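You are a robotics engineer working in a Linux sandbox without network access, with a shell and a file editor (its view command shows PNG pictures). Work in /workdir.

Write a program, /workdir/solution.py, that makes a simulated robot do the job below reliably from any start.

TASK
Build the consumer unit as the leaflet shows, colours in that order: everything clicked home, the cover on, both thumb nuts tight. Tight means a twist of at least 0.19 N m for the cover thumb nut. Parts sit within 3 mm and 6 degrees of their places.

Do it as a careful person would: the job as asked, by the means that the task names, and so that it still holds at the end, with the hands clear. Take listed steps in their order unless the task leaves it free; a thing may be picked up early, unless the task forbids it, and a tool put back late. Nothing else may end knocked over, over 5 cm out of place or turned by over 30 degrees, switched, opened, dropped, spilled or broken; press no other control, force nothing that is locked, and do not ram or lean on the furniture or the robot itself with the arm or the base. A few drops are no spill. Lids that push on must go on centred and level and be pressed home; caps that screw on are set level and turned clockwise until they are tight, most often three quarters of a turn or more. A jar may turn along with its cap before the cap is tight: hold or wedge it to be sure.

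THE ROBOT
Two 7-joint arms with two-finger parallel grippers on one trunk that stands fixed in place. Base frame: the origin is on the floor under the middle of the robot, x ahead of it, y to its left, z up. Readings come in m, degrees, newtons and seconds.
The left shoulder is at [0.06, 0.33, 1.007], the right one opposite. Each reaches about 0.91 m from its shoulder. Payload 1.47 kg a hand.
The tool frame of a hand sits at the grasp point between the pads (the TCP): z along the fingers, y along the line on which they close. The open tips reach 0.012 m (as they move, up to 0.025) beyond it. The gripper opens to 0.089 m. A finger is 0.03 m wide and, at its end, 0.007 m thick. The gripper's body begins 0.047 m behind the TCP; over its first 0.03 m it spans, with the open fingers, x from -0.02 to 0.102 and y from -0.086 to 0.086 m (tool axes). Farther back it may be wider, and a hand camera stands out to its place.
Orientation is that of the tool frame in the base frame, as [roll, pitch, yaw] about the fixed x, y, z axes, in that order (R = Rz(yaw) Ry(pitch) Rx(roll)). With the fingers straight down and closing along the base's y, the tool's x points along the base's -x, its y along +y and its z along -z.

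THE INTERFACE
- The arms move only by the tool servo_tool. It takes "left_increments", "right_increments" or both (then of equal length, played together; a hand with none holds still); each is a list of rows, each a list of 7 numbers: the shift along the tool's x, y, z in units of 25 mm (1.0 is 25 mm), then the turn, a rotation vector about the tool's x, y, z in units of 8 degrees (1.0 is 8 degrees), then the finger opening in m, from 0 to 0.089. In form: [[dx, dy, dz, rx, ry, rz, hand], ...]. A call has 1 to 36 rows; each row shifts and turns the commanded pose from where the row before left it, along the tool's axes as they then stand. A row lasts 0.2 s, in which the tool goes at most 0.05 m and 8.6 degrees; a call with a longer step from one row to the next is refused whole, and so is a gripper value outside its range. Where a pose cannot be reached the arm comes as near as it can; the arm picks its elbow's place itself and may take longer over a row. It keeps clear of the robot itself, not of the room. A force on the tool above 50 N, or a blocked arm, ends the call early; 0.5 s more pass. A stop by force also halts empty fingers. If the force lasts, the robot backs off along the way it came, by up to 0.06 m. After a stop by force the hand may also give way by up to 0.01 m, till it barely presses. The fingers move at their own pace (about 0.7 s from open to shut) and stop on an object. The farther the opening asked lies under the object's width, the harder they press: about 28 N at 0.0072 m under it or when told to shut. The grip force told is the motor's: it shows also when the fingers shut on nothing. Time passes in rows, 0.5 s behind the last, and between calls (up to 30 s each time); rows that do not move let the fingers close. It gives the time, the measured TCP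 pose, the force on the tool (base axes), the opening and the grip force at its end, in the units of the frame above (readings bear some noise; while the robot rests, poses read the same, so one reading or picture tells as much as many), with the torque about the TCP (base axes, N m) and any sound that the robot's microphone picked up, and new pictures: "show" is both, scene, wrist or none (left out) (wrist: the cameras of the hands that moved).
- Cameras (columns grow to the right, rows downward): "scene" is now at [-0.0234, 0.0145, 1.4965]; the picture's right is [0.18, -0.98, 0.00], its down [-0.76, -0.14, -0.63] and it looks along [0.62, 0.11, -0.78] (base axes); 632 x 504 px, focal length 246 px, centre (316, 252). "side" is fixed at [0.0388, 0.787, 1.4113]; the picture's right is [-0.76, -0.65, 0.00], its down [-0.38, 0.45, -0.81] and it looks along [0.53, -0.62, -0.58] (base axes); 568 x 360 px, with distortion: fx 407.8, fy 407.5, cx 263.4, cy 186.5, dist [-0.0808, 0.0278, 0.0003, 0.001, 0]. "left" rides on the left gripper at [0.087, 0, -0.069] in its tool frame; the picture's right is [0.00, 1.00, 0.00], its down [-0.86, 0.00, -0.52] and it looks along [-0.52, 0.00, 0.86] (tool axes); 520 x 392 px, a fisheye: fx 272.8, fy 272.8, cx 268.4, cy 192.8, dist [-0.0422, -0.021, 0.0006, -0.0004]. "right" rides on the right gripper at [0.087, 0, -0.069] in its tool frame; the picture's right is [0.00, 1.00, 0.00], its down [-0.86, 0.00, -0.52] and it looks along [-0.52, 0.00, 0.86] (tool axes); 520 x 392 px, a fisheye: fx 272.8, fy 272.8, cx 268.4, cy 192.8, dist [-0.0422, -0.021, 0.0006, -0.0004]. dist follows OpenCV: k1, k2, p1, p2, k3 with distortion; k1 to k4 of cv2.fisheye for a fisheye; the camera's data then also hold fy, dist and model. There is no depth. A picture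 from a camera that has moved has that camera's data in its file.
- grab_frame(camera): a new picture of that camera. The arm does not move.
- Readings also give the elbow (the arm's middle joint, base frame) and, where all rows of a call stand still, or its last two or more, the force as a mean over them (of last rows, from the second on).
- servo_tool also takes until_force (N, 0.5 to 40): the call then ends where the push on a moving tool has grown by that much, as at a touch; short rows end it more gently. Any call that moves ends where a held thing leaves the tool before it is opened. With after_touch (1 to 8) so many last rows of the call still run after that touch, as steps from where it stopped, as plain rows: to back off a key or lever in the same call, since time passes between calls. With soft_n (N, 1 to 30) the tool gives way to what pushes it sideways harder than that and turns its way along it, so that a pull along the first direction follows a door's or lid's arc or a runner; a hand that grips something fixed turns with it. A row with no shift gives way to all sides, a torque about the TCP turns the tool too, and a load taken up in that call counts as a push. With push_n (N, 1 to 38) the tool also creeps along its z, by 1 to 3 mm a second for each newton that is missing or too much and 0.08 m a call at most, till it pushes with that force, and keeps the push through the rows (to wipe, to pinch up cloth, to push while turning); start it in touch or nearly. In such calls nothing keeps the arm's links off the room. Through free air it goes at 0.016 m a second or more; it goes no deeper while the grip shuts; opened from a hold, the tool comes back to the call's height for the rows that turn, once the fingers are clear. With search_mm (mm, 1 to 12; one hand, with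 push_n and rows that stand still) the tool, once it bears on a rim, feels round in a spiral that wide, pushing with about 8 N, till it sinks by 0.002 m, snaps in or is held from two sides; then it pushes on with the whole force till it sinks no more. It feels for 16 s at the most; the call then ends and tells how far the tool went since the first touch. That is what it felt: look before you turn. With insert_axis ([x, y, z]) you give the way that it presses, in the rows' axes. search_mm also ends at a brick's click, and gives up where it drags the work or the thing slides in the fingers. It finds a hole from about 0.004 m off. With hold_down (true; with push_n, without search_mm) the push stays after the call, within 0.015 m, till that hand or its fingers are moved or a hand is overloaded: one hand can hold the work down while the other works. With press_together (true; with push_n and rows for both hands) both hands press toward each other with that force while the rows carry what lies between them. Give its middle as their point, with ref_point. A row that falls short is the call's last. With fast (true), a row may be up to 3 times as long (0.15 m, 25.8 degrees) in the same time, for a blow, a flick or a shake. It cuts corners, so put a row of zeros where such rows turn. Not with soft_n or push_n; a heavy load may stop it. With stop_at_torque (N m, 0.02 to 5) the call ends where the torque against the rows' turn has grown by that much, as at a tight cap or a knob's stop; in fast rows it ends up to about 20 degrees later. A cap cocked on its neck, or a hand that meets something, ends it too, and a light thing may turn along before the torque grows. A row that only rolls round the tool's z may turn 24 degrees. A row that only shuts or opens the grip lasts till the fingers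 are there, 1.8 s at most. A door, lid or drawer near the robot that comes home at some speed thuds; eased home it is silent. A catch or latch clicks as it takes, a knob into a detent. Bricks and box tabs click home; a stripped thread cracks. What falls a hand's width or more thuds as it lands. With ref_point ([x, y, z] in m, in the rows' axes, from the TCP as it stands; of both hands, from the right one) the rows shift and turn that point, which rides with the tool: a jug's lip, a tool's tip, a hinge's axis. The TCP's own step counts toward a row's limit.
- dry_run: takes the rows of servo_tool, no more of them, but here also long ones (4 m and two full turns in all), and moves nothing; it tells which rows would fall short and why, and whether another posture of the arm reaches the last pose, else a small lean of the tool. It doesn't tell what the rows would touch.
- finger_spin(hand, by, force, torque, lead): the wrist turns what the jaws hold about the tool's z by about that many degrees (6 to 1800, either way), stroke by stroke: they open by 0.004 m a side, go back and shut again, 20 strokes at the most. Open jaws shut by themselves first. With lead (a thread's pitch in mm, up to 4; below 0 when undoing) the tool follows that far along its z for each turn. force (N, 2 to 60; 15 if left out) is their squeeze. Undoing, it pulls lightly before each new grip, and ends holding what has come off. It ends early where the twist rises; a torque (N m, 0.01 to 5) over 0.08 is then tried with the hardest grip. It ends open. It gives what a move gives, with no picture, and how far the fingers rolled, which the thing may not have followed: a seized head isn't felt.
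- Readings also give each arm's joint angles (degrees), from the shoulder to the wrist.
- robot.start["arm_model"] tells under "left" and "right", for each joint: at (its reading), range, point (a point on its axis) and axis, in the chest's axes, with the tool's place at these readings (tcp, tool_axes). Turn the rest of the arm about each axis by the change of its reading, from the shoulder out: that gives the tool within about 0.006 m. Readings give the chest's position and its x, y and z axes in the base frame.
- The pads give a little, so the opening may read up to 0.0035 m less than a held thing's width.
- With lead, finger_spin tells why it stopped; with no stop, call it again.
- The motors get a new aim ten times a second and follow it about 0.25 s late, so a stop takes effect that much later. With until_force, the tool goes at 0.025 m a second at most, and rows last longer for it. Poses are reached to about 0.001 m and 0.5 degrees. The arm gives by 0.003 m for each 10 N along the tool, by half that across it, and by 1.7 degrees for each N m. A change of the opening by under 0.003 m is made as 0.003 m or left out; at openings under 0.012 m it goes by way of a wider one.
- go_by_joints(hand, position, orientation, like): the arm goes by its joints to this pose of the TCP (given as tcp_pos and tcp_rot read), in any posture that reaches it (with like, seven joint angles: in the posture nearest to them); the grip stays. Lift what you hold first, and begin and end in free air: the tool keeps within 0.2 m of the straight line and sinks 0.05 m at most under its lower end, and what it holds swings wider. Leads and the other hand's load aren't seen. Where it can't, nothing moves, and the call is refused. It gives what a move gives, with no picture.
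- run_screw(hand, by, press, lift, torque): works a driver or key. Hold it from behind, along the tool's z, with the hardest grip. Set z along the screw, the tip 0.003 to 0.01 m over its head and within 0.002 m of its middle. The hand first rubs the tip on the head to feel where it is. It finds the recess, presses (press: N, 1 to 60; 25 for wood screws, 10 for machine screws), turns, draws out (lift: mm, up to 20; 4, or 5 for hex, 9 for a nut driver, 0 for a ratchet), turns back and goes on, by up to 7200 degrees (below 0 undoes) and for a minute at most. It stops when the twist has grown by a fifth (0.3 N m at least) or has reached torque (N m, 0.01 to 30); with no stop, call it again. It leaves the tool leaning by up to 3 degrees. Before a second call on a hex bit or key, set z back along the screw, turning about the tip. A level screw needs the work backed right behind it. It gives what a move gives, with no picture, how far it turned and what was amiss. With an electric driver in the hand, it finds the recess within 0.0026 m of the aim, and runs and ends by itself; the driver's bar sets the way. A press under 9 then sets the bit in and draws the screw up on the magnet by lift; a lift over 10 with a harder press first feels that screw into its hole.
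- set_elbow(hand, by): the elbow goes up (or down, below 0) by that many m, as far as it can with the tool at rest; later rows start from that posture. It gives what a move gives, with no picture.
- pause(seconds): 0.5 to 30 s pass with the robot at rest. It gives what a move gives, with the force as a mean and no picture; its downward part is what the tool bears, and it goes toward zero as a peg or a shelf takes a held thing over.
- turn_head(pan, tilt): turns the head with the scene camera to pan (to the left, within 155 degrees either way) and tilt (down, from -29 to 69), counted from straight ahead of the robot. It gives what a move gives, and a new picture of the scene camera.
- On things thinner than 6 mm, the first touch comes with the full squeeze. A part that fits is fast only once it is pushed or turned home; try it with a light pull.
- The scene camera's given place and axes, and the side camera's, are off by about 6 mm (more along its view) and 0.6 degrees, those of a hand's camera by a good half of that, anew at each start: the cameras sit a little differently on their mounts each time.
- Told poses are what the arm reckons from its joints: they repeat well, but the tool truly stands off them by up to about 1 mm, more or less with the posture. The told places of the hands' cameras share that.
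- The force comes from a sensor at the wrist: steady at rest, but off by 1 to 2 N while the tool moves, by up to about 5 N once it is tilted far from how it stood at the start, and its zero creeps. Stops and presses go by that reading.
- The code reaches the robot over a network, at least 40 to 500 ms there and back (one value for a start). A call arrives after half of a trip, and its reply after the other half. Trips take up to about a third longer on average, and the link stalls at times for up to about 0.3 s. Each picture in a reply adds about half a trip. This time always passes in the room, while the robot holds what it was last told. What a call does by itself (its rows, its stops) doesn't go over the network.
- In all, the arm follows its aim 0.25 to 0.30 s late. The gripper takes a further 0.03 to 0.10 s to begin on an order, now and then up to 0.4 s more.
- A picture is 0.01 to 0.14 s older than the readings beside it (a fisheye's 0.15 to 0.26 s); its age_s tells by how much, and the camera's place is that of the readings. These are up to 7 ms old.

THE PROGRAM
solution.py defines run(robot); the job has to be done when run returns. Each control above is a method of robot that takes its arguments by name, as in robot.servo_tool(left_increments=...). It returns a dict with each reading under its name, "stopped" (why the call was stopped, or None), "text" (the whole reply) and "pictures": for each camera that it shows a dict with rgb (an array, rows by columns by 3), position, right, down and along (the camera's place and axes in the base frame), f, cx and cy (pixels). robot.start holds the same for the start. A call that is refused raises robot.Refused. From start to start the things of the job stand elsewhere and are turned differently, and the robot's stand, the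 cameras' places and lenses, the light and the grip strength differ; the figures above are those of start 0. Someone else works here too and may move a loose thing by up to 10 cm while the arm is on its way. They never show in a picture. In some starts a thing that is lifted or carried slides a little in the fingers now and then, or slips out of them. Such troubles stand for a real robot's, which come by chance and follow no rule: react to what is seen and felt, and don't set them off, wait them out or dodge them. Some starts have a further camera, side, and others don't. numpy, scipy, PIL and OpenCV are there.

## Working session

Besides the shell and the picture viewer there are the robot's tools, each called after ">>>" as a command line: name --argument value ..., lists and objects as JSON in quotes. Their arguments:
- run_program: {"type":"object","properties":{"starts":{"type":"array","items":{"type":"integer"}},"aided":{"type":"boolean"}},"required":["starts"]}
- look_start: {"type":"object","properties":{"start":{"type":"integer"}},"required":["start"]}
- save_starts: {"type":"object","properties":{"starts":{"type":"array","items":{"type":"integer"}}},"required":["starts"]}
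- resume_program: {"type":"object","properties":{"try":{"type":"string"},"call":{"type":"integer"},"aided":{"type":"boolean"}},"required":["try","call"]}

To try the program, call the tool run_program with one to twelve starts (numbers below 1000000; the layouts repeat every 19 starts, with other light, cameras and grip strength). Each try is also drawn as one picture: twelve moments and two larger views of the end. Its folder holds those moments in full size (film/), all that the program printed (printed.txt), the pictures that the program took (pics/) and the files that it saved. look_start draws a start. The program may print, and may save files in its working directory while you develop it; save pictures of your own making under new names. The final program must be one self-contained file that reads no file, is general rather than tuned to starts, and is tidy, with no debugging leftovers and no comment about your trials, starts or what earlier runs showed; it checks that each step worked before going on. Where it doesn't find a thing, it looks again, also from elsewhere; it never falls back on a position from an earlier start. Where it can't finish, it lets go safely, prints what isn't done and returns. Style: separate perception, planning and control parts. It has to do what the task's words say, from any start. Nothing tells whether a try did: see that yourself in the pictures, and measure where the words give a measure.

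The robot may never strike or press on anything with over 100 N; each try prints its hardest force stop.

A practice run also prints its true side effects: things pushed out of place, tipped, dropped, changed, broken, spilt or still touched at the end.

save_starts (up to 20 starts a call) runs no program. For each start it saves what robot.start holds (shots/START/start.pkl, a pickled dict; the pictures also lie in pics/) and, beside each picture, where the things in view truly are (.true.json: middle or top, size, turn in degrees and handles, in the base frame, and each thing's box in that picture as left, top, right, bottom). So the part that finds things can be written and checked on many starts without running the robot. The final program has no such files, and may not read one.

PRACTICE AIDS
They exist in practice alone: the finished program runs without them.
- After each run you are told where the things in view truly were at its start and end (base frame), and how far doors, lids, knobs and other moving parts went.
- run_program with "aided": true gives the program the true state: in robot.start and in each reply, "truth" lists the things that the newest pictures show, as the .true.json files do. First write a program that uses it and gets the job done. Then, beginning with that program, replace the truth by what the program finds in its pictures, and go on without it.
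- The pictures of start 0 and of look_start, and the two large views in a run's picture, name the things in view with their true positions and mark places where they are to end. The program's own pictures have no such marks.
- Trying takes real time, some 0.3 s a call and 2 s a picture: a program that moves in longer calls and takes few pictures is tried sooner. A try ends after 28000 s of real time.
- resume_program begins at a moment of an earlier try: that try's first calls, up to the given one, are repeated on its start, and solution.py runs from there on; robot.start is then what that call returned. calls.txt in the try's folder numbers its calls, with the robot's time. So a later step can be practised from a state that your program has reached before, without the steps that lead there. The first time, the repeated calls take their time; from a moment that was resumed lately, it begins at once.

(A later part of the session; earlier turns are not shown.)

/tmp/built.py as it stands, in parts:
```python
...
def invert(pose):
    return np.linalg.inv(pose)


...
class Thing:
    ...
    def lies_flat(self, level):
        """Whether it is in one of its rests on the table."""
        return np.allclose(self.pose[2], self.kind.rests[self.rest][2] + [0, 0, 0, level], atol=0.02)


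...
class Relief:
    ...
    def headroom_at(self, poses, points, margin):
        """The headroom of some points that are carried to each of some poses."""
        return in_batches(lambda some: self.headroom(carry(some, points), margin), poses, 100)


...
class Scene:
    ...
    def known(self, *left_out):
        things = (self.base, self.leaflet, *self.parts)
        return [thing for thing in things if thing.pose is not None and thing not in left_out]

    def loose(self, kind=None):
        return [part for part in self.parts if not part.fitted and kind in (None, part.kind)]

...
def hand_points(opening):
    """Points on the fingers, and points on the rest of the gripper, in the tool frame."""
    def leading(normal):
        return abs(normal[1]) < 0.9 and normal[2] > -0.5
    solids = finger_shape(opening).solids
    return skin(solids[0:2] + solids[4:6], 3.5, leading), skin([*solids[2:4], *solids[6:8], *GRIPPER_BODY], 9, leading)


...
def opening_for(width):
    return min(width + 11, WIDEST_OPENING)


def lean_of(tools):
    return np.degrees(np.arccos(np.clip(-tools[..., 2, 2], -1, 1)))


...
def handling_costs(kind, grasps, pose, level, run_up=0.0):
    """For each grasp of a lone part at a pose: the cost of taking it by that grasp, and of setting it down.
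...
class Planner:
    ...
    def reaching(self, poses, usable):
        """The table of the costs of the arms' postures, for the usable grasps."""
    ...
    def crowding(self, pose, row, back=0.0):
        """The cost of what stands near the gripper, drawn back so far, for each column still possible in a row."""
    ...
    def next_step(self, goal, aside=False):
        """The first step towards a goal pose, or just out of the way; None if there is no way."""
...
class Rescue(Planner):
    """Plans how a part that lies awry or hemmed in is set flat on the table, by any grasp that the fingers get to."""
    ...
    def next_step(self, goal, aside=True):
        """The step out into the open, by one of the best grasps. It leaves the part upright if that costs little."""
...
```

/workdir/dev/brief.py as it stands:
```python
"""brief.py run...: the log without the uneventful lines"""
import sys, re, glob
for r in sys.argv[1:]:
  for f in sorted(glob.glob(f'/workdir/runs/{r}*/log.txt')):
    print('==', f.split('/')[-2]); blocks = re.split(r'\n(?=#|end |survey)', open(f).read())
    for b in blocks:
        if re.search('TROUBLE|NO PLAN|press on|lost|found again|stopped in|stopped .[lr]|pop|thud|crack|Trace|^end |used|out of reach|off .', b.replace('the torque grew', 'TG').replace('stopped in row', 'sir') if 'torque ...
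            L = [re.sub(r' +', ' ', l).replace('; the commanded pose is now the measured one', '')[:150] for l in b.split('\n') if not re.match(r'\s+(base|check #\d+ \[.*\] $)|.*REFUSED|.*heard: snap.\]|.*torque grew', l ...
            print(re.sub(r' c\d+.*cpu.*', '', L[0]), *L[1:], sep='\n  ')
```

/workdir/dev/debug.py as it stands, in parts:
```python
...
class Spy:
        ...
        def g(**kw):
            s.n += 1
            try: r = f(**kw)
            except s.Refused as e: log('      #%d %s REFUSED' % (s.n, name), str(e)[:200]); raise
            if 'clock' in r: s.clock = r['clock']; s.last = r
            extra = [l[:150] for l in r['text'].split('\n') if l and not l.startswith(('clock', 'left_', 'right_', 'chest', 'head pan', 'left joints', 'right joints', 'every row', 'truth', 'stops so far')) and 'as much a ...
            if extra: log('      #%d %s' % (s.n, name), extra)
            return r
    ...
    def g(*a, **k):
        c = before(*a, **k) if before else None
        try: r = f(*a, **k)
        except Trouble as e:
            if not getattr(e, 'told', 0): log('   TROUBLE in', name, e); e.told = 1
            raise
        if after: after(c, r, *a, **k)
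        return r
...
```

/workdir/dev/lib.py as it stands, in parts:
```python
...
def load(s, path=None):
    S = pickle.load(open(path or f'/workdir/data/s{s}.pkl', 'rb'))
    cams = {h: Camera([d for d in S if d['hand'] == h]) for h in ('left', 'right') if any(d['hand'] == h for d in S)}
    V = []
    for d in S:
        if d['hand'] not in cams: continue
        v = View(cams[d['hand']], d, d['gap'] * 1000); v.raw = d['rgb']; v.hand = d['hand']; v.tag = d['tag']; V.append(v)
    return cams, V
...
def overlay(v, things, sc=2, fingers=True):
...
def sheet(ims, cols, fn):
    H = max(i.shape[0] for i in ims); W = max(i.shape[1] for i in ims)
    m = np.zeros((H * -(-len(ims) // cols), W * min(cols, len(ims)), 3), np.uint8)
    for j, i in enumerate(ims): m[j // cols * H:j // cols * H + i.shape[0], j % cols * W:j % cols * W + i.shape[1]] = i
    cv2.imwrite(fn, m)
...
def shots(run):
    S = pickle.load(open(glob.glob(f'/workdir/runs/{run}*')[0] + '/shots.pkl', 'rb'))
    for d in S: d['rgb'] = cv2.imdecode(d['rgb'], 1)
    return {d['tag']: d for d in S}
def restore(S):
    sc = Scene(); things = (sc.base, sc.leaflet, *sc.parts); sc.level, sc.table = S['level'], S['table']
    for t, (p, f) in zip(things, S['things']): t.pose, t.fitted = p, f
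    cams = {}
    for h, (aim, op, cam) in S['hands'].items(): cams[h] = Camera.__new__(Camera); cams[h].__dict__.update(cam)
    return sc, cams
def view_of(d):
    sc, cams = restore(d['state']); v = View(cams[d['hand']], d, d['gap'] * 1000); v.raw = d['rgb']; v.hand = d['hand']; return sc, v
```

```bash
cd /workdir && for s in 90 91 92 93; do python dev/brief.py 033_start$s | grep -v "inhand\|force/gap\|tighten" | cut -c1-170 | awk '!/feel/ || /stopped/' ; grep -h "DROPPED" runs/033_start$s/log.txt | tr '\n' ' '; done
```

```text
== 033_start90
#107 t233 neutral bar r0 [495. 105.] left w14 lean 0/0 roll -63/100 FINAL tip [0. 0. 8.]
   DROPPED #119 [630.2 161. 864.3]
   fallen #127 0.64 [644.3 152.3 752.9] [-0.0, -1.0, 0.0]
   fallen #135 0.81 [643.4 152. 754.4] [0.0, -1.0, 0.0]
   found again #135 neutral bar [633. 158.2] -> [643.4 152. 754.4] 1 [-0.0, 1.0, 0.0] [-0.4 -0. 0.6] 90
#135 t290 neutral bar r1 [631. 155.] left w24 lean 0/0 roll 97/95 -> [527. 320.] tip [-29.5 -1.3 12.2]
   fallen #155 0.54 [540.3 320.5 747.4] [-0.0, -1.0, -0.0]
   fallen #165 0.73 [540. 320.5 746.1] [0.0, -1.0, 0.0]
   found again #165 neutral bar [527.4 320. ] -> [540. 320.5 747. ] 1 flat [-0. 0.5 -0. ] 90
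#240 t512 earth bar r0 [540. 255.] left w80 lean 10/10 roll 54/21 FINAL tip [-0. 14.3 6.9]
   press on earth bar
   pressed left lean 10 True
#266 t570 main switch r2 [763. -81.] right w82 lean 20/20 roll 13/-107 -> [ 685. -322.] tip [ 6.7 0. 29.8]
   #277 go_by_joints ['stopped (right hand): the held thing left the tool']
   TROUBLE in swing stopped (right hand): the held thing left the tool
   fallen #287 0.41 [ 707. -325.5 778. ] [0.0, -0.0, 1.0]
   fallen #295 0.28 [ 706.7 -325.7 777.7] [-0.0, -0.0, 1.0]
   found again #295 main switch [ 724.8 -208.4] -> [ 706.7 -325.7 778.5] 0 flat [ 0.3 0.7 -0.5] 0
#390 t832 earth leakage module r0 [495. 110.] left w45 lean 0/0 roll 42/104 FINAL tip [ 3.7 0. 50. ]
   DROPPED #401 [709.2 52.4 892.2]
   fallen #410 0.01 [724.1 29.3 786. ] [0.16, -0.64, -0.75]
   fallen #418 0.02 [729.2 27.2 778.9] [0.37, -0.35, -0.86]
   fallen #433 0.01 [407.8 147.5 779.6] [-0.79, -0.6, -0.15]
   fallen #441 0.02 [725.3 26.3 782.7] [0.28, -0.41, -0.87]
   fallen #462 0.01 [420.4 232. 775.6] [-0.0, -1.0, 0.0]
   fallen #470 0.05 [731. 26.9 782.4] [-0.05, 0.42, -0.91]
   fallen #489 0.00 [ 411.1 -334.4 776.7] [-0.86, 0.51, 0.03]
   fallen #497 0.03 [725.7 26.4 783.5] [0.3, -0.43, -0.85]
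   found again #497 earth leakage module [725.7 44.8] -> None
   fallen #503 0.09 [730.8 27. 782.4] [0.0, 0.39, -0.92]
   fallen #511 0.05 [731. 26.6 782.6] [-0.01, -0.43, -0.9]
   fallen #526 0.01 [404.4 162.7 784.6] [-0.74, 0.68, -0.02]
   fallen #535 0.02 [728.4 38.5 782.9] [0.0, 0.0, -1.0]
   fallen #556 0.01 [421.7 213.8 776.5] [0.0, -1.0, 0.0]
   fallen #565 0.03 [730.6 27.4 782.8] [-0.02, -0.38, -0.92]
   fallen #584 0.01 [ 325.6 -292.6 763.5] [-1.0, 0.0, 0.0]
   fallen #593 0.01 [728.4 37.5 780.9] [0.0, 0.0, -1.0]
   found again #593 earth leakage module False -> None
#593 NO PLAN earth leakage module
end #594 t1456 cpu 434 loose ['earth leakage module', 'purple breaker', 'purple breaker', 'blue breaker', 'yellow breaker', 'green breaker', 'green br
  
   DROPPED #119 [630.2 161.  864.3]    DROPPED #401 [709.2  52.4 892.2] == 033_start91
#94 t222 neutral bar r0 [605. 305.] left w80 lean 0/0 roll 63/14 FINAL tip [0. 8.9 8. ]
   #105 servo_tool ['heard: thud']
   DROPPED #105 [751.7 105.1 864.9]
   fallen #115 0.15 [738.1 111.1 759.7] [0.0, 0.0, 1.0]
   fallen #124 0.27 [736.2 110.8 761.3] [0.0, 0.0, 1.0]
   found again #124 neutral bar [758. 104.4] -> [736.2 110.8 761.3] 0 [0.0, 0.0, 1.0] [-0.2 -0.8 -1.3] 0
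#124 t284 neutral bar r0 [736. 111.] left w80 lean 10/10 roll 21/91 -> [605. 305.] tip [-0. 0.5 5.2]
   fallen #144 0.09 [606.8 303.6 749.6] [0.0, 0.0, 1.0]
   fallen #152 0.29 [605.7 304.5 753. ] [0.0, -0.0, 1.0]
   found again #152 neutral bar [605. 305.] -> [605.7 304.5 752.6] 0 flat [-0.7 -0.5 -0.6] 0
#184 t429 earth bar r0 [540. 90.] left w80 lean 10/10 roll 36/25 FINAL tip [-0. 14.3 6.9]
   press on earth bar
   pressed left lean 9 True
#303 t693 earth leakage module r0 [540. 90.] left w45 lean 0/0 roll 27/108 FINAL tip [ 3.7 0. 50. ]
   DROPPED #314 [776.6 136. 885.2]
   fallen #321 0.34 [841.3 191.7 757.9] [1.0, 0.0, 0.0]
   fallen #329 0.53 [841.3 191.5 757.5] [1.0, 0.0, 0.0]
   found again #329 earth leakage module [784.5 142. ] -> [841.3 191.5 757.7] 2 flat [-1.3 -0.5 0.3] 90
#354 t823 earth leakage module r0 [605. 305.] left w45 lean 0/0 roll 18/108 FINAL tip [ 3.7 0. 50. ]
   #363 servo_tool ['stopped in row 5 (left hand): the held thing left the tool']
   TROUBLE in install stopped in row 5 (left hand): the held thing left the tool
   fallen #372 0.29 [618.6 293.8 778.9] [-0.0, -0.0, 1.0]
   fallen #380 0.31 [618.3 293.3 777.6] [0.0, -0.0, 1.0]
   found again #380 earth leakage module [606.1 305.3] -> [618.3 293.3 778.5] 0 flat [-0.3 -0.3 -0.5] 0
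#380 t880 earth leakage module r0 [618. 293.] left w45 lean 0/0 roll 19/108 FINAL tip [ 3.7 0. 50. ]
#397 t933 purple breaker r0 [ 528. -137.] left w45 lean 0/0 roll -60/-69 FINAL tip [12.4 0. 50. ]
   #407 servo_tool ['heard: thud']
   DROPPED #407 [687.3 45.3 882.5]
   fallen #416 0.10 [727.6 91.1 786. ] [0.48, -0.66, -0.58]
   fallen #424 0.07 [727.2 91.1 785.8] [0.48, -0.66, -0.58]
   found again #424 purple breaker [691.5 40.6] -> [727.6 91.1 786. ] 4 [0.48, -0.66, -0.58] [-1.6 -0.1 1. ] 125
#424 t995 purple breaker r4 [697. 87.] left w18 lean 31/30 roll 20/47 -> [593. 290.] tip [ 0. -40.2 31.9]
   fallen #445 0.31 [631.4 298.1 780.1] [0.0, -1.0, -0.0]
   fallen #453 0.38 [630.9 297.9 780.2] [0.0, -1.0, 0.0]
   found again #453 purple breaker [592.8 290. ] -> [630.9 297.9 781. ] 4 flat [-0.9 0.1 -0. ] 90
#484 t1165 purple breaker r4 [594. 288.] left w18 lean 30/60 roll 15/2 -> [630. 305.] tip [ 0. 8.5 26.4]
   #498 go_by_joints ['heard: thud', 'stopped (left hand): the held thing left the tool']
   TROUBLE in swing stopped (left hand): the held thing left the tool
   fallen #507 0.68 [628.8 285.8 748.3] [-1.0, -0.0, 0.0]
   fallen #516 0.68 [628.5 285.5 747.9] [-1.0, 0.0, 0.0]
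   found again #516 purple breaker [636.4 306. ] -> [628.5 285.5 748.8] 1 flat [-0.5 -0.5 0.2] 90
#516 t1236 purple breaker r1 [617. 322.] left w82 lean 0/0 roll 111/76 -> [600. 352.] tip [ 7.3 0. 32.2]
   TROUBLE in pick_up the fingers did not close on the part
   fallen #532 0.66 [563.3 336.2 748. ] [-1.0, 0.0, 0.0]
   fallen #540 0.64 [563.1 335.7 748. ] [-1.0, 0.0, -0.0]
   found again #540 purple breaker [617.5 323.4] -> [563.1 335.7 748.8] 1 flat [-1.1 0.3 0.2] 90
#540 t1298 purple breaker r1 [553. 373.] left w45 lean 45/45 roll 139/-62 -> [590. 315.] tip [-6.2 0. 52.1]
   #547 servo_tool ['stopped in row 5 (left hand): the held thing left the tool']
   TROUBLE in put_down stopped in row 5 (left hand): the held thing left the tool
   fallen #557 0.67 [562.3 341. 748. ] [-1.0, 0.0, -0.0]
   fallen #565 0.68 [562. 340.7 747.7] [-1.0, 0.0, 0.0]
   found again #565 purple breaker [552.3 372.7] -> [562. 340.7 748.8] 1 flat [-1. 0.3 0.2] 90
#593 t1439 blue breaker r0 [ 808. -228.] right w18 lean 20/20 roll -34/70 -> [540. 90.] tip [-0. 5.6 33.3]
   #604 go_by_joints ['heard: thud', 'stopped (right hand): the held thing left the tool']
   TROUBLE in swing stopped (right hand): the held thing left the tool
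   fallen #614 0.61 [ 850.6 -204.9 747.8] [-1.0, 0.0, 0.0]
   fallen #622 0.78 [ 850.5 -205.3 747.9] [-1.0, 0.0, -0.0]
   found again #622 blue breaker [ 766.2 -136.3] -> [ 850.5 -205.3 748.8] 1 flat [-0.5 0.3 0.2] 90
#669 t1610 yellow breaker r0 [ 676. -276.] right w45 lean 10/10 roll 101/66 FINAL tip [12. 0. 49.8]
   #681 go_by_joints ['stopped (right hand): the held thing left the tool']
   TROUBLE in swing stopped (right hand): the held thing left the tool
   fallen #693 0.34 [ 727.4 -155.4 779.4] [0.0, -0.0, 1.0]
   fallen #702 0.28 [ 727.1 -156.3 778. ] [0.0, -0.0, 1.0]
   found again #702 yellow breaker [702.8 -67.2] -> [ 727.1 -156.3 778.5] 0 flat [-1.1 0.3 -0.5] 0
#717 t1727 green breaker r0 [ 501. -186.] right w45 lean 10/10 roll 85/67 FINAL tip [12. 0. 49.8]
#733 t1764 green breaker r0 [ 643. -116.] right w45 lean 10/10 roll 89/69 FINAL tip [12. 0. 49.8]
   DROPPED #745 [608.3 114.1 885. ]
   #746 go_by_joints ['heard: thud, thud']
   fallen #752 0.01 [424.3 195.4 772.9] [0.48, 0.68, -0.55]
   fallen #760 0.00 [629.9 217. 822.2] [1.0, 0.0, -0.0]
   fallen #776 0.01 [385.3 271. 750.2] [1.0, 0.0, 0.0]
   fallen #785 0.00 [629.8 217.6 821.6] [1.0, 0.0, -0.0]
   fallen #806 0.00 [423.9 240.4 778.6] [0.22, 0.97, -0.1]
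   fallen #815 0.00 [634.5 218.3 810.7] [1.0, -0.0, -0.0]
   fallen #836 0.00 [421.1 -83.6 771. ] [0.48, 0.56, -0.68]
   fallen #845 0.00 [630. 217.9 822.5] [1.0, 0.0, -0.0]
   found again #845 green breaker [615.2 113.3] -> None
   fallen #852 0.00 [750.2 50.9 810.5] [1.0, 0.0, -0.0]
   fallen #860 0.00 [719.6 184.8 836.4] [1.0, -0.0, 0.0]
   fallen #875 0.01 [405.5 127.4 772.1] [-0.74, -0.41, -0.53]
   fallen #883 0.00 [719. 158.1 832.6] [1.0, 0.0, -0.0]
   fallen #904 0.00 [343.7 454.6 777.5] [0.0, -0.0, 1.0]
   fallen #912 0.00 [732.7 190. 819.1] [1.0, -0.0, 0.0]
   fallen #933 0.01 [432.7 -30.6 781.2] [-0.0, 1.0, 0.0]
   fallen #941 0.00 [717.8 188.4 832.4] [1.0, -0.0, 0.0]
   found again #941 green breaker False -> None
#941 NO PLAN green breaker
end #942 t2389 cpu 598 loose ['green breaker', 'cover', 'thumb nut', 'thumb nut', 'blanking plate', 'blanking plate'] unlatched 0
  
   DROPPED #105 [751.7 105.1 864.9]    DROPPED #314 [776.6 136.  885.2]    DROPPED #407 [687.3  45.3 882.5]    DROPPED #745 [608.3 114.1 885. ] == 033_start92
#43 t78 cable grommet r0 [ 449. -241.] right w27 lean 0/0 roll -13/-44 FINAL tip [4.1 0. 9.2]
  drops {3, 5, 6, 12, 13, 17}
#62 t145 cable grommet r0 [765. 67.] left w27 lean 10/10 roll 6/32 FINAL tip [-8.5 0. 12.5]
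   TROUBLE in pick_up the fingers did not close on the part
   fallen #83 0.72 [770.4 9.2 752. ] [0.0, 0.0, 1.0]
   fallen #91 0.86 [770.7 9.4 751. ] [-0.0, -0.0, 1.0]
   found again #91 cable grommet [764.9 67.2] -> [770.7 9.4 751. ] 0 flat [ 1.3 -1.4 0. ] 0
#172 t371 earth bar r0 [465. 40.] left w14 lean 0/0 roll -69/-71 FINAL tip [0. 0. 8.]
   DROPPED #184 [629.8 214.9 854.4]
   fallen #192 0.65 [682.1 175.3 754.6] [-0.0, -1.0, 0.0]
   fallen #200 0.72 [682. 175. 754.] [-0.0, -1.0, 0.0]
   found again #200 earth bar [630.8 214.9] -> [682. 175. 754.] 1 [0.0, 1.0, 0.0] [2. 0. 1.] 90
#200 t428 earth bar r1 [695. 175.] left w80 lean 0/0 roll 13/-48 -> [724. 351.] tip [ 0. -3.2 19.8]
   feel 3 stopped 13.0 above
   fallen #220 0.74 [714.7 359.5 746.2] [-0.0, -1.0, 0.0]
   fallen #228 0.66 [714.9 359.3 745.9] [-0.0, -1.0, 0.0]
   found again #228 earth bar [723.9 351.1] -> [714.9 359.3 747. ] 1 flat [ 1.1 -0.3 -0. ] 90
#240 t546 earth bar r1 [715. 373.] left w80 lean 60/30 roll 123/20 -> [455. 190.] tip [0. 9.9 4.2]
   feel 5 stopped 9.2 above
   TROUBLE in pick_up the fingers met something on their way down
   fallen #257 0.84 [714.4 359.4 746.2] [-0.0, -1.0, 0.0]
   fallen #265 0.70 [714.4 359.5 746.3] [0.0, -1.0, 0.0]
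   found again #265 earth bar [715. 372.6] -> [714.4 359.5 747. ] 1 flat [ 0.6 0.5 -0. ] 90
#324 t756 main switch r2 [428. 30.] left w45 lean 30/60 roll 32/-1 -> [715. 360.] tip [-8.2 0. 66.1]
   #334 servo_tool ['stopped in row 6 (left hand): the held thing left the tool']
   TROUBLE in put_down stopped in row 6 (left hand): the held thing left the tool
   fallen #345 0.58 [457.5 32.3 758.5] [-1.0, -0.0, 0.0]
   fallen #353 0.52 [457.2 32.4 757.6] [1.0, -0.0, -0.0]
   found again #353 main switch [427.4 29.9] -> [457.2 32.4 757.6] 2 flat [ 0.8 -0.4 0.4] 90
#367 t862 main switch r0 [715. 360.] left w45 lean 0/0 roll -18/99 FINAL tip [ 0. 0. 50.]
#400 t930 surge module r0 [465. 40.] left w45 lean 0/0 roll 21/103 FINAL tip [12.4 0. 50. ]
   DROPPED #411 [641. 40.1 880.2]
   fallen #420 0.49 [658.3 -34.9 764.4] [-0.91, 0.28, -0.31]
   fallen #429 0.45 [658.9 -34.7 763.6] [-0.91, 0.28, -0.31]
   found again #429 surge module [647.6 41.8] -> [658.9 -34.7 763.6] 1 [-0.91, 0.28, -0.31] [ 1.1 -1.3 0.4] 108
#429 t989 surge module r1 [636. -12.] right w50 lean 25/0 roll 37/30 -> [ 608. -331.] tip [ 3. 39.8 24.8]
   fallen #449 0.70 [ 625.6 -360.8 748. ] [-1.0, 0.0, 0.0]
   fallen #457 0.74 [ 625.3 -360.5 748.2] [-1.0, -0.0, 0.0]
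   found again #457 surge module [ 608.1 -330.7] -> [ 625.3 -360.5 748.8] 1 flat [ 0.7 -0.5 0.2] 90
#506 t1166 earth leakage module r2 [ 673. -379.] right w45 lean 60/30 roll -9/-109 FINAL tip [-0. 0. 58.4]
   DROPPED #522 [591.6 30.5 883.8]
   fallen #531 0.05 [583.4 29.3 791.9] [-0.52, -0.59, 0.62]
   fallen #539 0.25 [585.9 39.1 785.2] [0.0, -0.0, 1.0]
   found again #539 earth leakage module [593.3 38.9] -> [585.9 39.1 785.2] 0 [0.0, -0.0, 1.0] [1.1 0.9 0.8] 0
#539 t1231 earth leakage module r0 [586. 39.] left w45 lean 0/0 roll 28/-48 -> [715. 360.] tip [ 0. 0. 50.]
   fallen #559 0.49 [714.9 359.5 778.4] [0.0, -0.0, 1.0]
   fallen #567 0.39 [715.1 359.5 778.2] [0.0, -0.0, 1.0]
   found again #567 earth leakage module [715. 360.] -> [715.1 359.5 778.5] 0 flat [ 0.9 0.5 -0.5] 0
#567 t1301 earth leakage module r0 [715. 359.] left w45 lean 0/0 roll -48/105 FINAL tip [ 3.7 0. 50. ]
#669 t1536 green breaker r0 [622. -83.] right w45 lean 0/0 roll 50/56 FINAL tip [12.4 0. 50. ]
   DROPPED #681 [640.5 -16.1 881. ]
   fallen #691 0.00 [ 706.6 -121.9 748.8] [1.0, 0.0, 0.0]
   fallen #699 0.00 [666.2 82. 849.6] [1.0, -0.0, -0.0]
   fallen #714 0.19 [883.5 -52.4 746.5] [1.0, 0.0, 0.0]
   fallen #722 0.68 [883.1 -50.7 748. ] [1.0, 0.0, -0.0]
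   found again #722 green breaker [649.7 1.3] -> [883.1 -50.7 748.8] 2 flat [ 0.9 -1.3 0.2] 90
#751 t1738 green breaker r0 [ 540. -135.] left w45 lean 0/0 roll 103/-64 FINAL tip [12.4 0. 50. ]
   #760 go_by_joints ['stopped (left hand): the held thing left the tool']
   TROUBLE in swing stopped (left hand): the held thing left the tool
   fallen #772 0.38 [690.4 -32.1 780.6] [-0.0, -1.0, 0.0]
   fallen #780 0.32 [690.7 -31.5 780.6] [0.0, -1.0, -0.0]
   found again #780 green breaker [625. 45.5] -> [690.7 -31.5 781. ] 4 flat [ 1.3 -0.5 0. ] 90
#794 t1835 green breaker r0 [ 540. -135.] left w45 lean 0/0 roll -90/-64 FINAL tip [12.4 0. 50. ]
#811 t1868 cover r0 [616. 517.] left w28 lean 0/0 roll -40/30 FINAL tip [131.2 -10. 25.8]
   DROPPED #824 [678.6 180.8 860.4]
   fallen #832 0.39 [686.4 182.4 795.7] [0.03, -0.32, 0.95]
   fallen #840 0.36 [686.4 182.3 795.5] [0.04, -0.32, 0.95]
   found again #840 cover [678.8 180.8] -> [686.4 182.3 795.5] 0 [0.04, -0.32, 0.95] [0.6 0.7 0.5] 19
#840 t1924 cover r0 [680. 181.] left w28 lean 2/20 roll 6/96 -> [630. 540.] tip [-131.2 -7. 26.3]
   feel 3 stopped 15.3 above
   fallen #860 0.94 [629.9 542.4 761.2] [-0.0, -0.0, 1.0]
   fallen #868 0.93 [630.1 542.3 760.7] [-0.0, -0.0, 1.0]
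   found again #868 cover [630. 540.] -> [630.1 542.3 761. ] 0 flat [ 0.9 0.7 -0. ] 0
#1144 t2574 blanking plate r0 [ 695. -276.] right w28 lean 0/0 roll -60/57 FINAL tip [-8.7 0. 11.5]
#1163 t2613 blanking plate r0 [ 581. -280.] right w28 lean 0/0 roll 3/59 FINAL tip [-8.7 0. 11.5]
   DROPPED #1175 [567.6 107.5 838.4]
   fallen #1184 0.15 [565. 104.1 818. ] [-0.0, 0.0, 1.0]
   fallen #1192 0.30 [564.4 103.9 818.3] [-0.0, 0.0, 1.0]
   found again #1192 blanking plate [568.8 109.4] -> [564.4 103.9 818.3] 0 [-0.0, 0.0, 1.0] [ 68.6 -59.9 -7.3] 0
#1192 t2667 blanking plate r0 [564. 104.] left w28 lean 0/0 roll -52/-64 -> [540. -90.] tip [ 0. 0. 11.5]
   fallen #1214 0.56 [539.8 -89.1 749.3] [0.0, -0.0, 1.0]
   fallen #1222 0.50 [539.7 -89. 749.1] [0.0, -0.0, 1.0]
   found again #1222 blanking plate [540. -90.] -> [539.7 -89. 749.8] 0 flat [ 93.3 133. 61.2] 0
end #1242 t2782 cpu 554 loose [] unlatched 0
  
   DROPPED #184 [629.8 214.9 854.4]    DROPPED #411 [641.   40.1 880.2]    DROPPED #522 [591.6  30.5 883.8]    DROPPED #681 [640.5 -16.1 881. ]    DROPPED #824 [678.6 180.8 860.4]    DROPPED #1175 [567.6 107.5 838.4] == 033_start93
#43 t76 cable grommet r0 [560. 18.] left w27 lean 0/0 roll 32/25 FINAL tip [4.1 0. 9.2]
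  drops {2, 4, 7, 11, 14, 16}
#58 t130 cable grommet r0 [564. 154.] left w27 lean 0/0 roll 19/31 FINAL tip [4.1 0. 9.2]
#73 t154 neutral bar r0 [509. 70.] left w80 lean 10/10 roll 44/20 FINAL tip [-0. 7.3 8.2]
   DROPPED #84 [669.3 157.4 855.5]
   fallen #92 0.63 [646.6 235.2 745.2] [0.0, -1.0, -0.0]
   fallen #101 0.68 [646.5 235.2 746.2] [0.0, -1.0, 0.0]
   found again #101 neutral bar [667.8 157. ] -> [646.5 235.2 747. ] 1 flat [ 0.5 0.8 -0. ] 90
#127 t266 neutral bar r0 [540. 0.] left w80 lean 10/10 roll 44/20 FINAL tip [-0. 7.3 8.2]
   press on neutral bar
   pressed left lean 9 True
#174 t363 earth bar r0 [534. 1.] left w80 lean 10/10 roll 46/29 FINAL tip [-0. 14.3 6.9]
   press on earth bar
   pressed left lean 19 True
#198 t413 main switch r2 [ 776. -192.] right w50 lean 10/10 roll -21/71 -> [554. 0.] tip [ -1.6 -40.9 24.8]
   feel 5 stopped 18.9 above
   TROUBLE in pick_up the fingers met something on their way down
   fallen #216 0.57 [ 736.3 -195.2 757.3] [-1.0, -0.0, -0.0]
   fallen #224 0.37 [ 736.6 -195.2 757.2] [1.0, -0.0, -0.0]
   found again #224 main switch [ 775.6 -191.7] -> [ 736.6 -195.2 757.6] 2 flat [ 0.4 -0.8 0.4] 90
#253 t536 main switch r0 [540. 0.] left w45 lean 0/0 roll 35/107 FINAL tip [ 0. 0. 50.]
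   DROPPED #263 [643. 154.1 885.2]
   fallen #270 0.10 [714.9 125.8 778.9] [0.9, 0.13, -0.42]
   fallen #278 0.13 [714.6 125.7 779.5] [0.89, 0.14, -0.43]
   found again #278 main switch [648.6 151.6] -> [714.6 125.7 779.5] 2 [0.89, 0.14, -0.43] [0.4 0.3 0.5] 115
#278 t586 main switch r2 [693. 153.] left w82 lean 9/30 roll -38/-3 -> [503. 215.] tip [-7.8 0. 26.4]
   fallen #298 0.48 [539.8 226.1 757.5] [-1.0, 0.0, -0.0]
   fallen #307 0.43 [540. 225.7 757.6] [1.0, 0.0, -0.0]
   found again #307 main switch [502.8 215. ] -> [540. 225.7 757.6] 2 flat [ 0. -0.7 0.4] 90
#319 t696 main switch r0 [540. 225.] left w45 lean 0/0 roll 42/107 FINAL tip [ 0. 0. 50.]
#436 t929 purple breaker r0 [ 654. -253.] right w45 lean 10/10 roll 85/65 FINAL tip [12. 0. 49.8]
   DROPPED #448 [643.9 42. 885.5]
   fallen #457 0.30 [706.6 13. 768.4] [-0.94, -0.33, -0.02]
   fallen #465 0.27 [706.2 13.2 769.3] [-0.94, -0.33, -0.02]
   found again #465 purple breaker [650.6 37. ] -> [706.2 13.2 769.3] 1 [-0.94, -0.33, -0.02] [ 0.8 -0.2 0.7] 91
#465 t996 purple breaker r0 [ 515. -195.] right w45 lean 10/10 roll 83/65 FINAL tip [ 9.4 0. 50.2]
   feel 6 stopped 14.1 above
   TROUBLE in install the part met something above its place
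   fallen #491 0.25 [ 515.1 -195.1 779.2] [0.0, -0.0, 1.0]
   fallen #499 0.30 [ 515. -195.2 778.6] [-0.0, -0.0, 1.0]
   found again #499 purple breaker [ 515. -194.9] -> [ 515. -195.2 778.5] 0 flat [ 0. 0.2 -0.5] 0
#499 t1084 purple breaker r0 [ 515. -195.] right w45 lean 10/10 roll -97/-115 FINAL tip [ 9.4 0. 50.2]
   feel 6 stopped 14.3 above
   TROUBLE in install the part met something above its place
   fallen #524 0.23 [ 515.3 -195.1 778.6] [0.0, -0.0, 1.0]
   fallen #532 0.30 [ 515.4 -195.3 778.7] [-0.0, -0.0, 1.0]
   found again #532 purple breaker [ 515. -195.2] -> [ 515.4 -195.3 778.5] 0 flat [-0.4 0.3 -0.5] 0
#544 t1202 purple breaker r0 [540. 0.] left w45 lean 0/0 roll 34/-65 FINAL tip [12.4 0. 50. ]
   feel 6 stopped 15.4 above
   TROUBLE in install the part met something above its place
   fallen #573 0.19 [541.1 0.7 777.8] [0.0, -0.0, 1.0]
   fallen #581 0.30 [541.5 0.3 778.6] [-0.0, -0.0, 1.0]
   found again #581 purple breaker [540. 0.] -> [541.5 0.3 778.5] 0 flat [ 0.5 -0.3 -0.5] 0
#581 t1272 purple breaker r0 [541. 0.] left w45 lean 0/0 roll -146/115 FINAL tip [12.4 0. 50. ]
   feel 6 stopped 15.8 above
   TROUBLE in install the part met something above its place
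   fallen #608 0.17 [542. 0.8 777.4] [0.0, -0.0, 1.0]
   fallen #616 0.31 [542.2 0.3 778.4] [-0.0, -0.0, 1.0]
   found again #616 purple breaker [541.5 0.3] -> [542.2 0.3 778.5] 0 flat [-0.2 -0.3 -0.5] 0
#616 t1360 purple breaker r0 [542. 0.] left w45 lean 0/0 roll 34/-65 FINAL tip [ 9.9 0. 62.8]
   feel 6 stopped 15.4 above
   TROUBLE in install the part met something above its place
   fallen #643 0.18 [543.6 1. 777.8] [-0.0, -0.0, 1.0]
   fallen #651 0.30 [543.6 0.3 778.6] [-0.0, -0.0, 1.0]
   found again #651 purple breaker [542.2 0.3] -> [543.6 0.3 778.5] 0 flat [ 0.4 -0.3 -0.5] 0
#651 t1437 purple breaker r0 [544. 0.] left w45 lean 10/10 roll 40/-72 FINAL tip [16.6 0. 56.4]
   feel 6 stopped 14.5 above
   TROUBLE in install the part met something above its place
   fallen #678 0.18 [544.2 1. 777.7] [-0.0, -0.0, 1.0]
   fallen #686 0.31 [544.4 0.5 778.7] [-0.0, -0.0, 1.0]
   found again #686 purple breaker [543.6 0.3] -> [544.4 0.5 778.5] 0 flat [ 0.6 -0.5 -0.5] 0
#686 t1517 purple breaker r0 [544. 1.] left w45 lean 0/0 roll -147/115 FINAL tip [ 9.9 0. 62.8]
   feel 6 stopped 15.0 above
   TROUBLE in install the part met something above its place
   fallen #713 0.16 [545.5 1.2 777.8] [0.0, -0.0, 1.0]
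   fallen #721 0.32 [545.9 0.6 778.2] [-0.0, -0.0, 1.0]
   found again #721 purple breaker [544.4 0.5] -> [545.9 0.6 778.5] 0 flat [ 0.1 0.4 -0.5] 0
#721 t1608 purple breaker r0 [546. 1.] left w45 lean 0/0 roll 33/-65 FINAL tip [17.3 0. 55.7]
   feel 6 stopped 15.1 above
   TROUBLE in install the part met something above its place
   fallen #748 0.17 [546.6 1.2 777.7] [-0.0, -0.0, 1.0]
   fallen #756 0.30 [547. 0.6 778.5] [-0.0, -0.0, 1.0]
   found again #756 purple breaker [545.9 0.6] -> [547. 0.6 778.5] 0 flat [-0. 0.4 -0.5] 0
#756 t1692 purple breaker r0 [547. 1.] left w45 lean 10/10 roll -140/108 FINAL tip [16.9 0. 54.8]
   feel 6 stopped 14.8 above
   TROUBLE in install the part met something above its place
   fallen #785 0.20 [547.9 1. 777.7] [0.0, -0.0, 1.0]
   fallen #793 0.30 [548.4 0.5 778.4] [-0.0, -0.0, 1.0]
   found again #793 purple breaker [547. 0.6] -> [548.4 0.5 778.5] 0 flat [-0.4 0.5 -0.5] 0
#793 t1789 purple breaker r0 [548. 0.] right w45 lean 10/10 roll -29/-114 FINAL tip [17.2 0. 48.8]
   feel 6 stopped 13.6 above
   TROUBLE in install the part met something above its place
   fallen #819 0.20 [548.8 2.2 777.4] [0.0, -0.0, 1.0]
   fallen #827 0.35 [548.3 1.8 778.5] [0.0, -0.0, 1.0]
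   found again #827 purple breaker [548.4 0.5] -> [548.3 1.8 778.5] 0 flat [ 0.7 0.2 -0.5] 0
#827 t1871 purple breaker r0 [548. 2.] right w45 lean 10/10 roll 150/65 FINAL tip [12. 0. 49.8]
   feel 6 stopped 15.1 above
   TROUBLE in install the part met something above its place
   fallen #854 0.20 [548.3 2.6 777.7] [0.0, -0.0, 1.0]
   fallen #862 0.33 [547.8 2.6 778.4] [0.0, -0.0, 1.0]
   found again #862 purple breaker [548.3 1.8] -> [547.8 2.6 778.5] 0 flat [ 1.2 -0.6 -0.5] 0
#862 t1957 purple breaker r0 [548. 3.] left w45 lean 20/20 roll 52/-82 FINAL tip [13.3 0. 63.3]
   feel 6 stopped 14.6 above
   TROUBLE in install the part met something above its place
end #882 t2008 cpu 473 loose ['purple breaker', 'purple breaker', 'blue breaker', 'yellow breaker', 'green breaker', 'green breaker', 'cover', 'thumb 
  
   DROPPED #84 [669.3 157.4 855.5]    DROPPED #263 [643.  154.1 885.2]    DROPPED #448 [643.9  42.  885.5] 
```

```bash
cd /workdir && export OMP_NUM_THREADS=1 OPENBLAS_NUM_THREADS=1 && cat > /tmp/t4.py <<'E'
exec(open('/workdir/dev/lib.py').read())
S = pickle.load(open('/workdir/runs/033_start93/states.pkl','rb'))[465]
sc, _ = restore(S); p = [p for p in sc.loose() if not p.lies_flat(sc.level)][0]
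print(invert(sc.base.pose) @ p.pose)
R = Rescue(sc, p); g = R.grasps
print(p.kind.name, p.centre, len(g.cost), 'take', np.isfinite(R.take).sum())
for pose in R.poses:
    h = handling_costs(p.kind, g, pose, sc.level, 45)[0]; ok = np.isfinite(h)
    r = R.reaching(pose[None], ok)[0]; rr = np.isfinite(r).reshape(2, -1).any(0)
    c = R.crowding(pose, np.tile(h, 2))[:len(h)]; cc = np.isfinite(c) & ok
    tools = pose @ g.tool
    for w in np.unique(g.width):
        m = g.width == w
        if not (ok & m).any(): print('   w', w, 'none; min lean', lean_of(tools[m]).min().round()); continue
        body = R.relief.headroom_at(tools[ok & m], hand_points(opening_for(w))[1], 6); fing = R.relief.headroom_at(tools[ok & m], np.vstack([hand_points(o)[0] for o in (w, opening_for(w))]), 1.0)
        print('   w', w, 'handling', (ok & m).sum(), 'reach', (rr & m).sum(), 'crowd', (cc & m).sum(), 'both', (cc & rr & m).sum(), 'body ok', (body > 4).sum(), 'fingers ok', (fing > 1).sum(), 'best', np.minimum(body - 4, fing - 1).max().round(1))
print(R.next_step(sc.base.pose))
D = shots('033_start93'); ims = []
for k in sorted(D):
    if 457 < k <= 465:
        s2, v = view_of(D[k]); ims.append(overlay(v, [p, *sc.known(p)], 1, False) if 0 else v.raw[:, :, ::-1])
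D = shots('033_start90')
for k in sorted(D):
    if 462 < k <= 470:
        s2, v = view_of(D[k]); ims.append(v.raw[:, :, ::-1]); T = D[k]['truth']
print([t for t in T if 'leak' in t['name']])
sheet(ims, 4, 'v/a.png')
E
python /tmp/t4.py
```

```text
[[  0.    -0.05   1.   -16.76]
 [ -0.33   0.94   0.05  10.04]
 [ -0.94  -0.33  -0.02  29.91]
 [  0.     0.     0.     1.  ]]
purple breaker [706.17  13.22 769.3 ] 20562 take 0
   w 17.6 none; min lean 71.0
   w 44.8 handling 290 reach 0 crowd 34 both 0 body ok 169 fingers ok 40 best 1.8
   w 49.5 handling 639 reach 371 crowd 0 both 0 body ok 101 fingers ok 0 best -10.2
   w 82.0 handling 732 reach 18 crowd 0 both 0 body ok 447 fingers ok 0 best -13.4
None
[{'name': 'earth leakage module', 'centre': [0.731, 0.027, 0.784], 'size': [0.036, 0.082, 0.077], 'yaw': -165.0, 'tilt': 154, 'foot_top_z': [0.731, 0.836]}]
```

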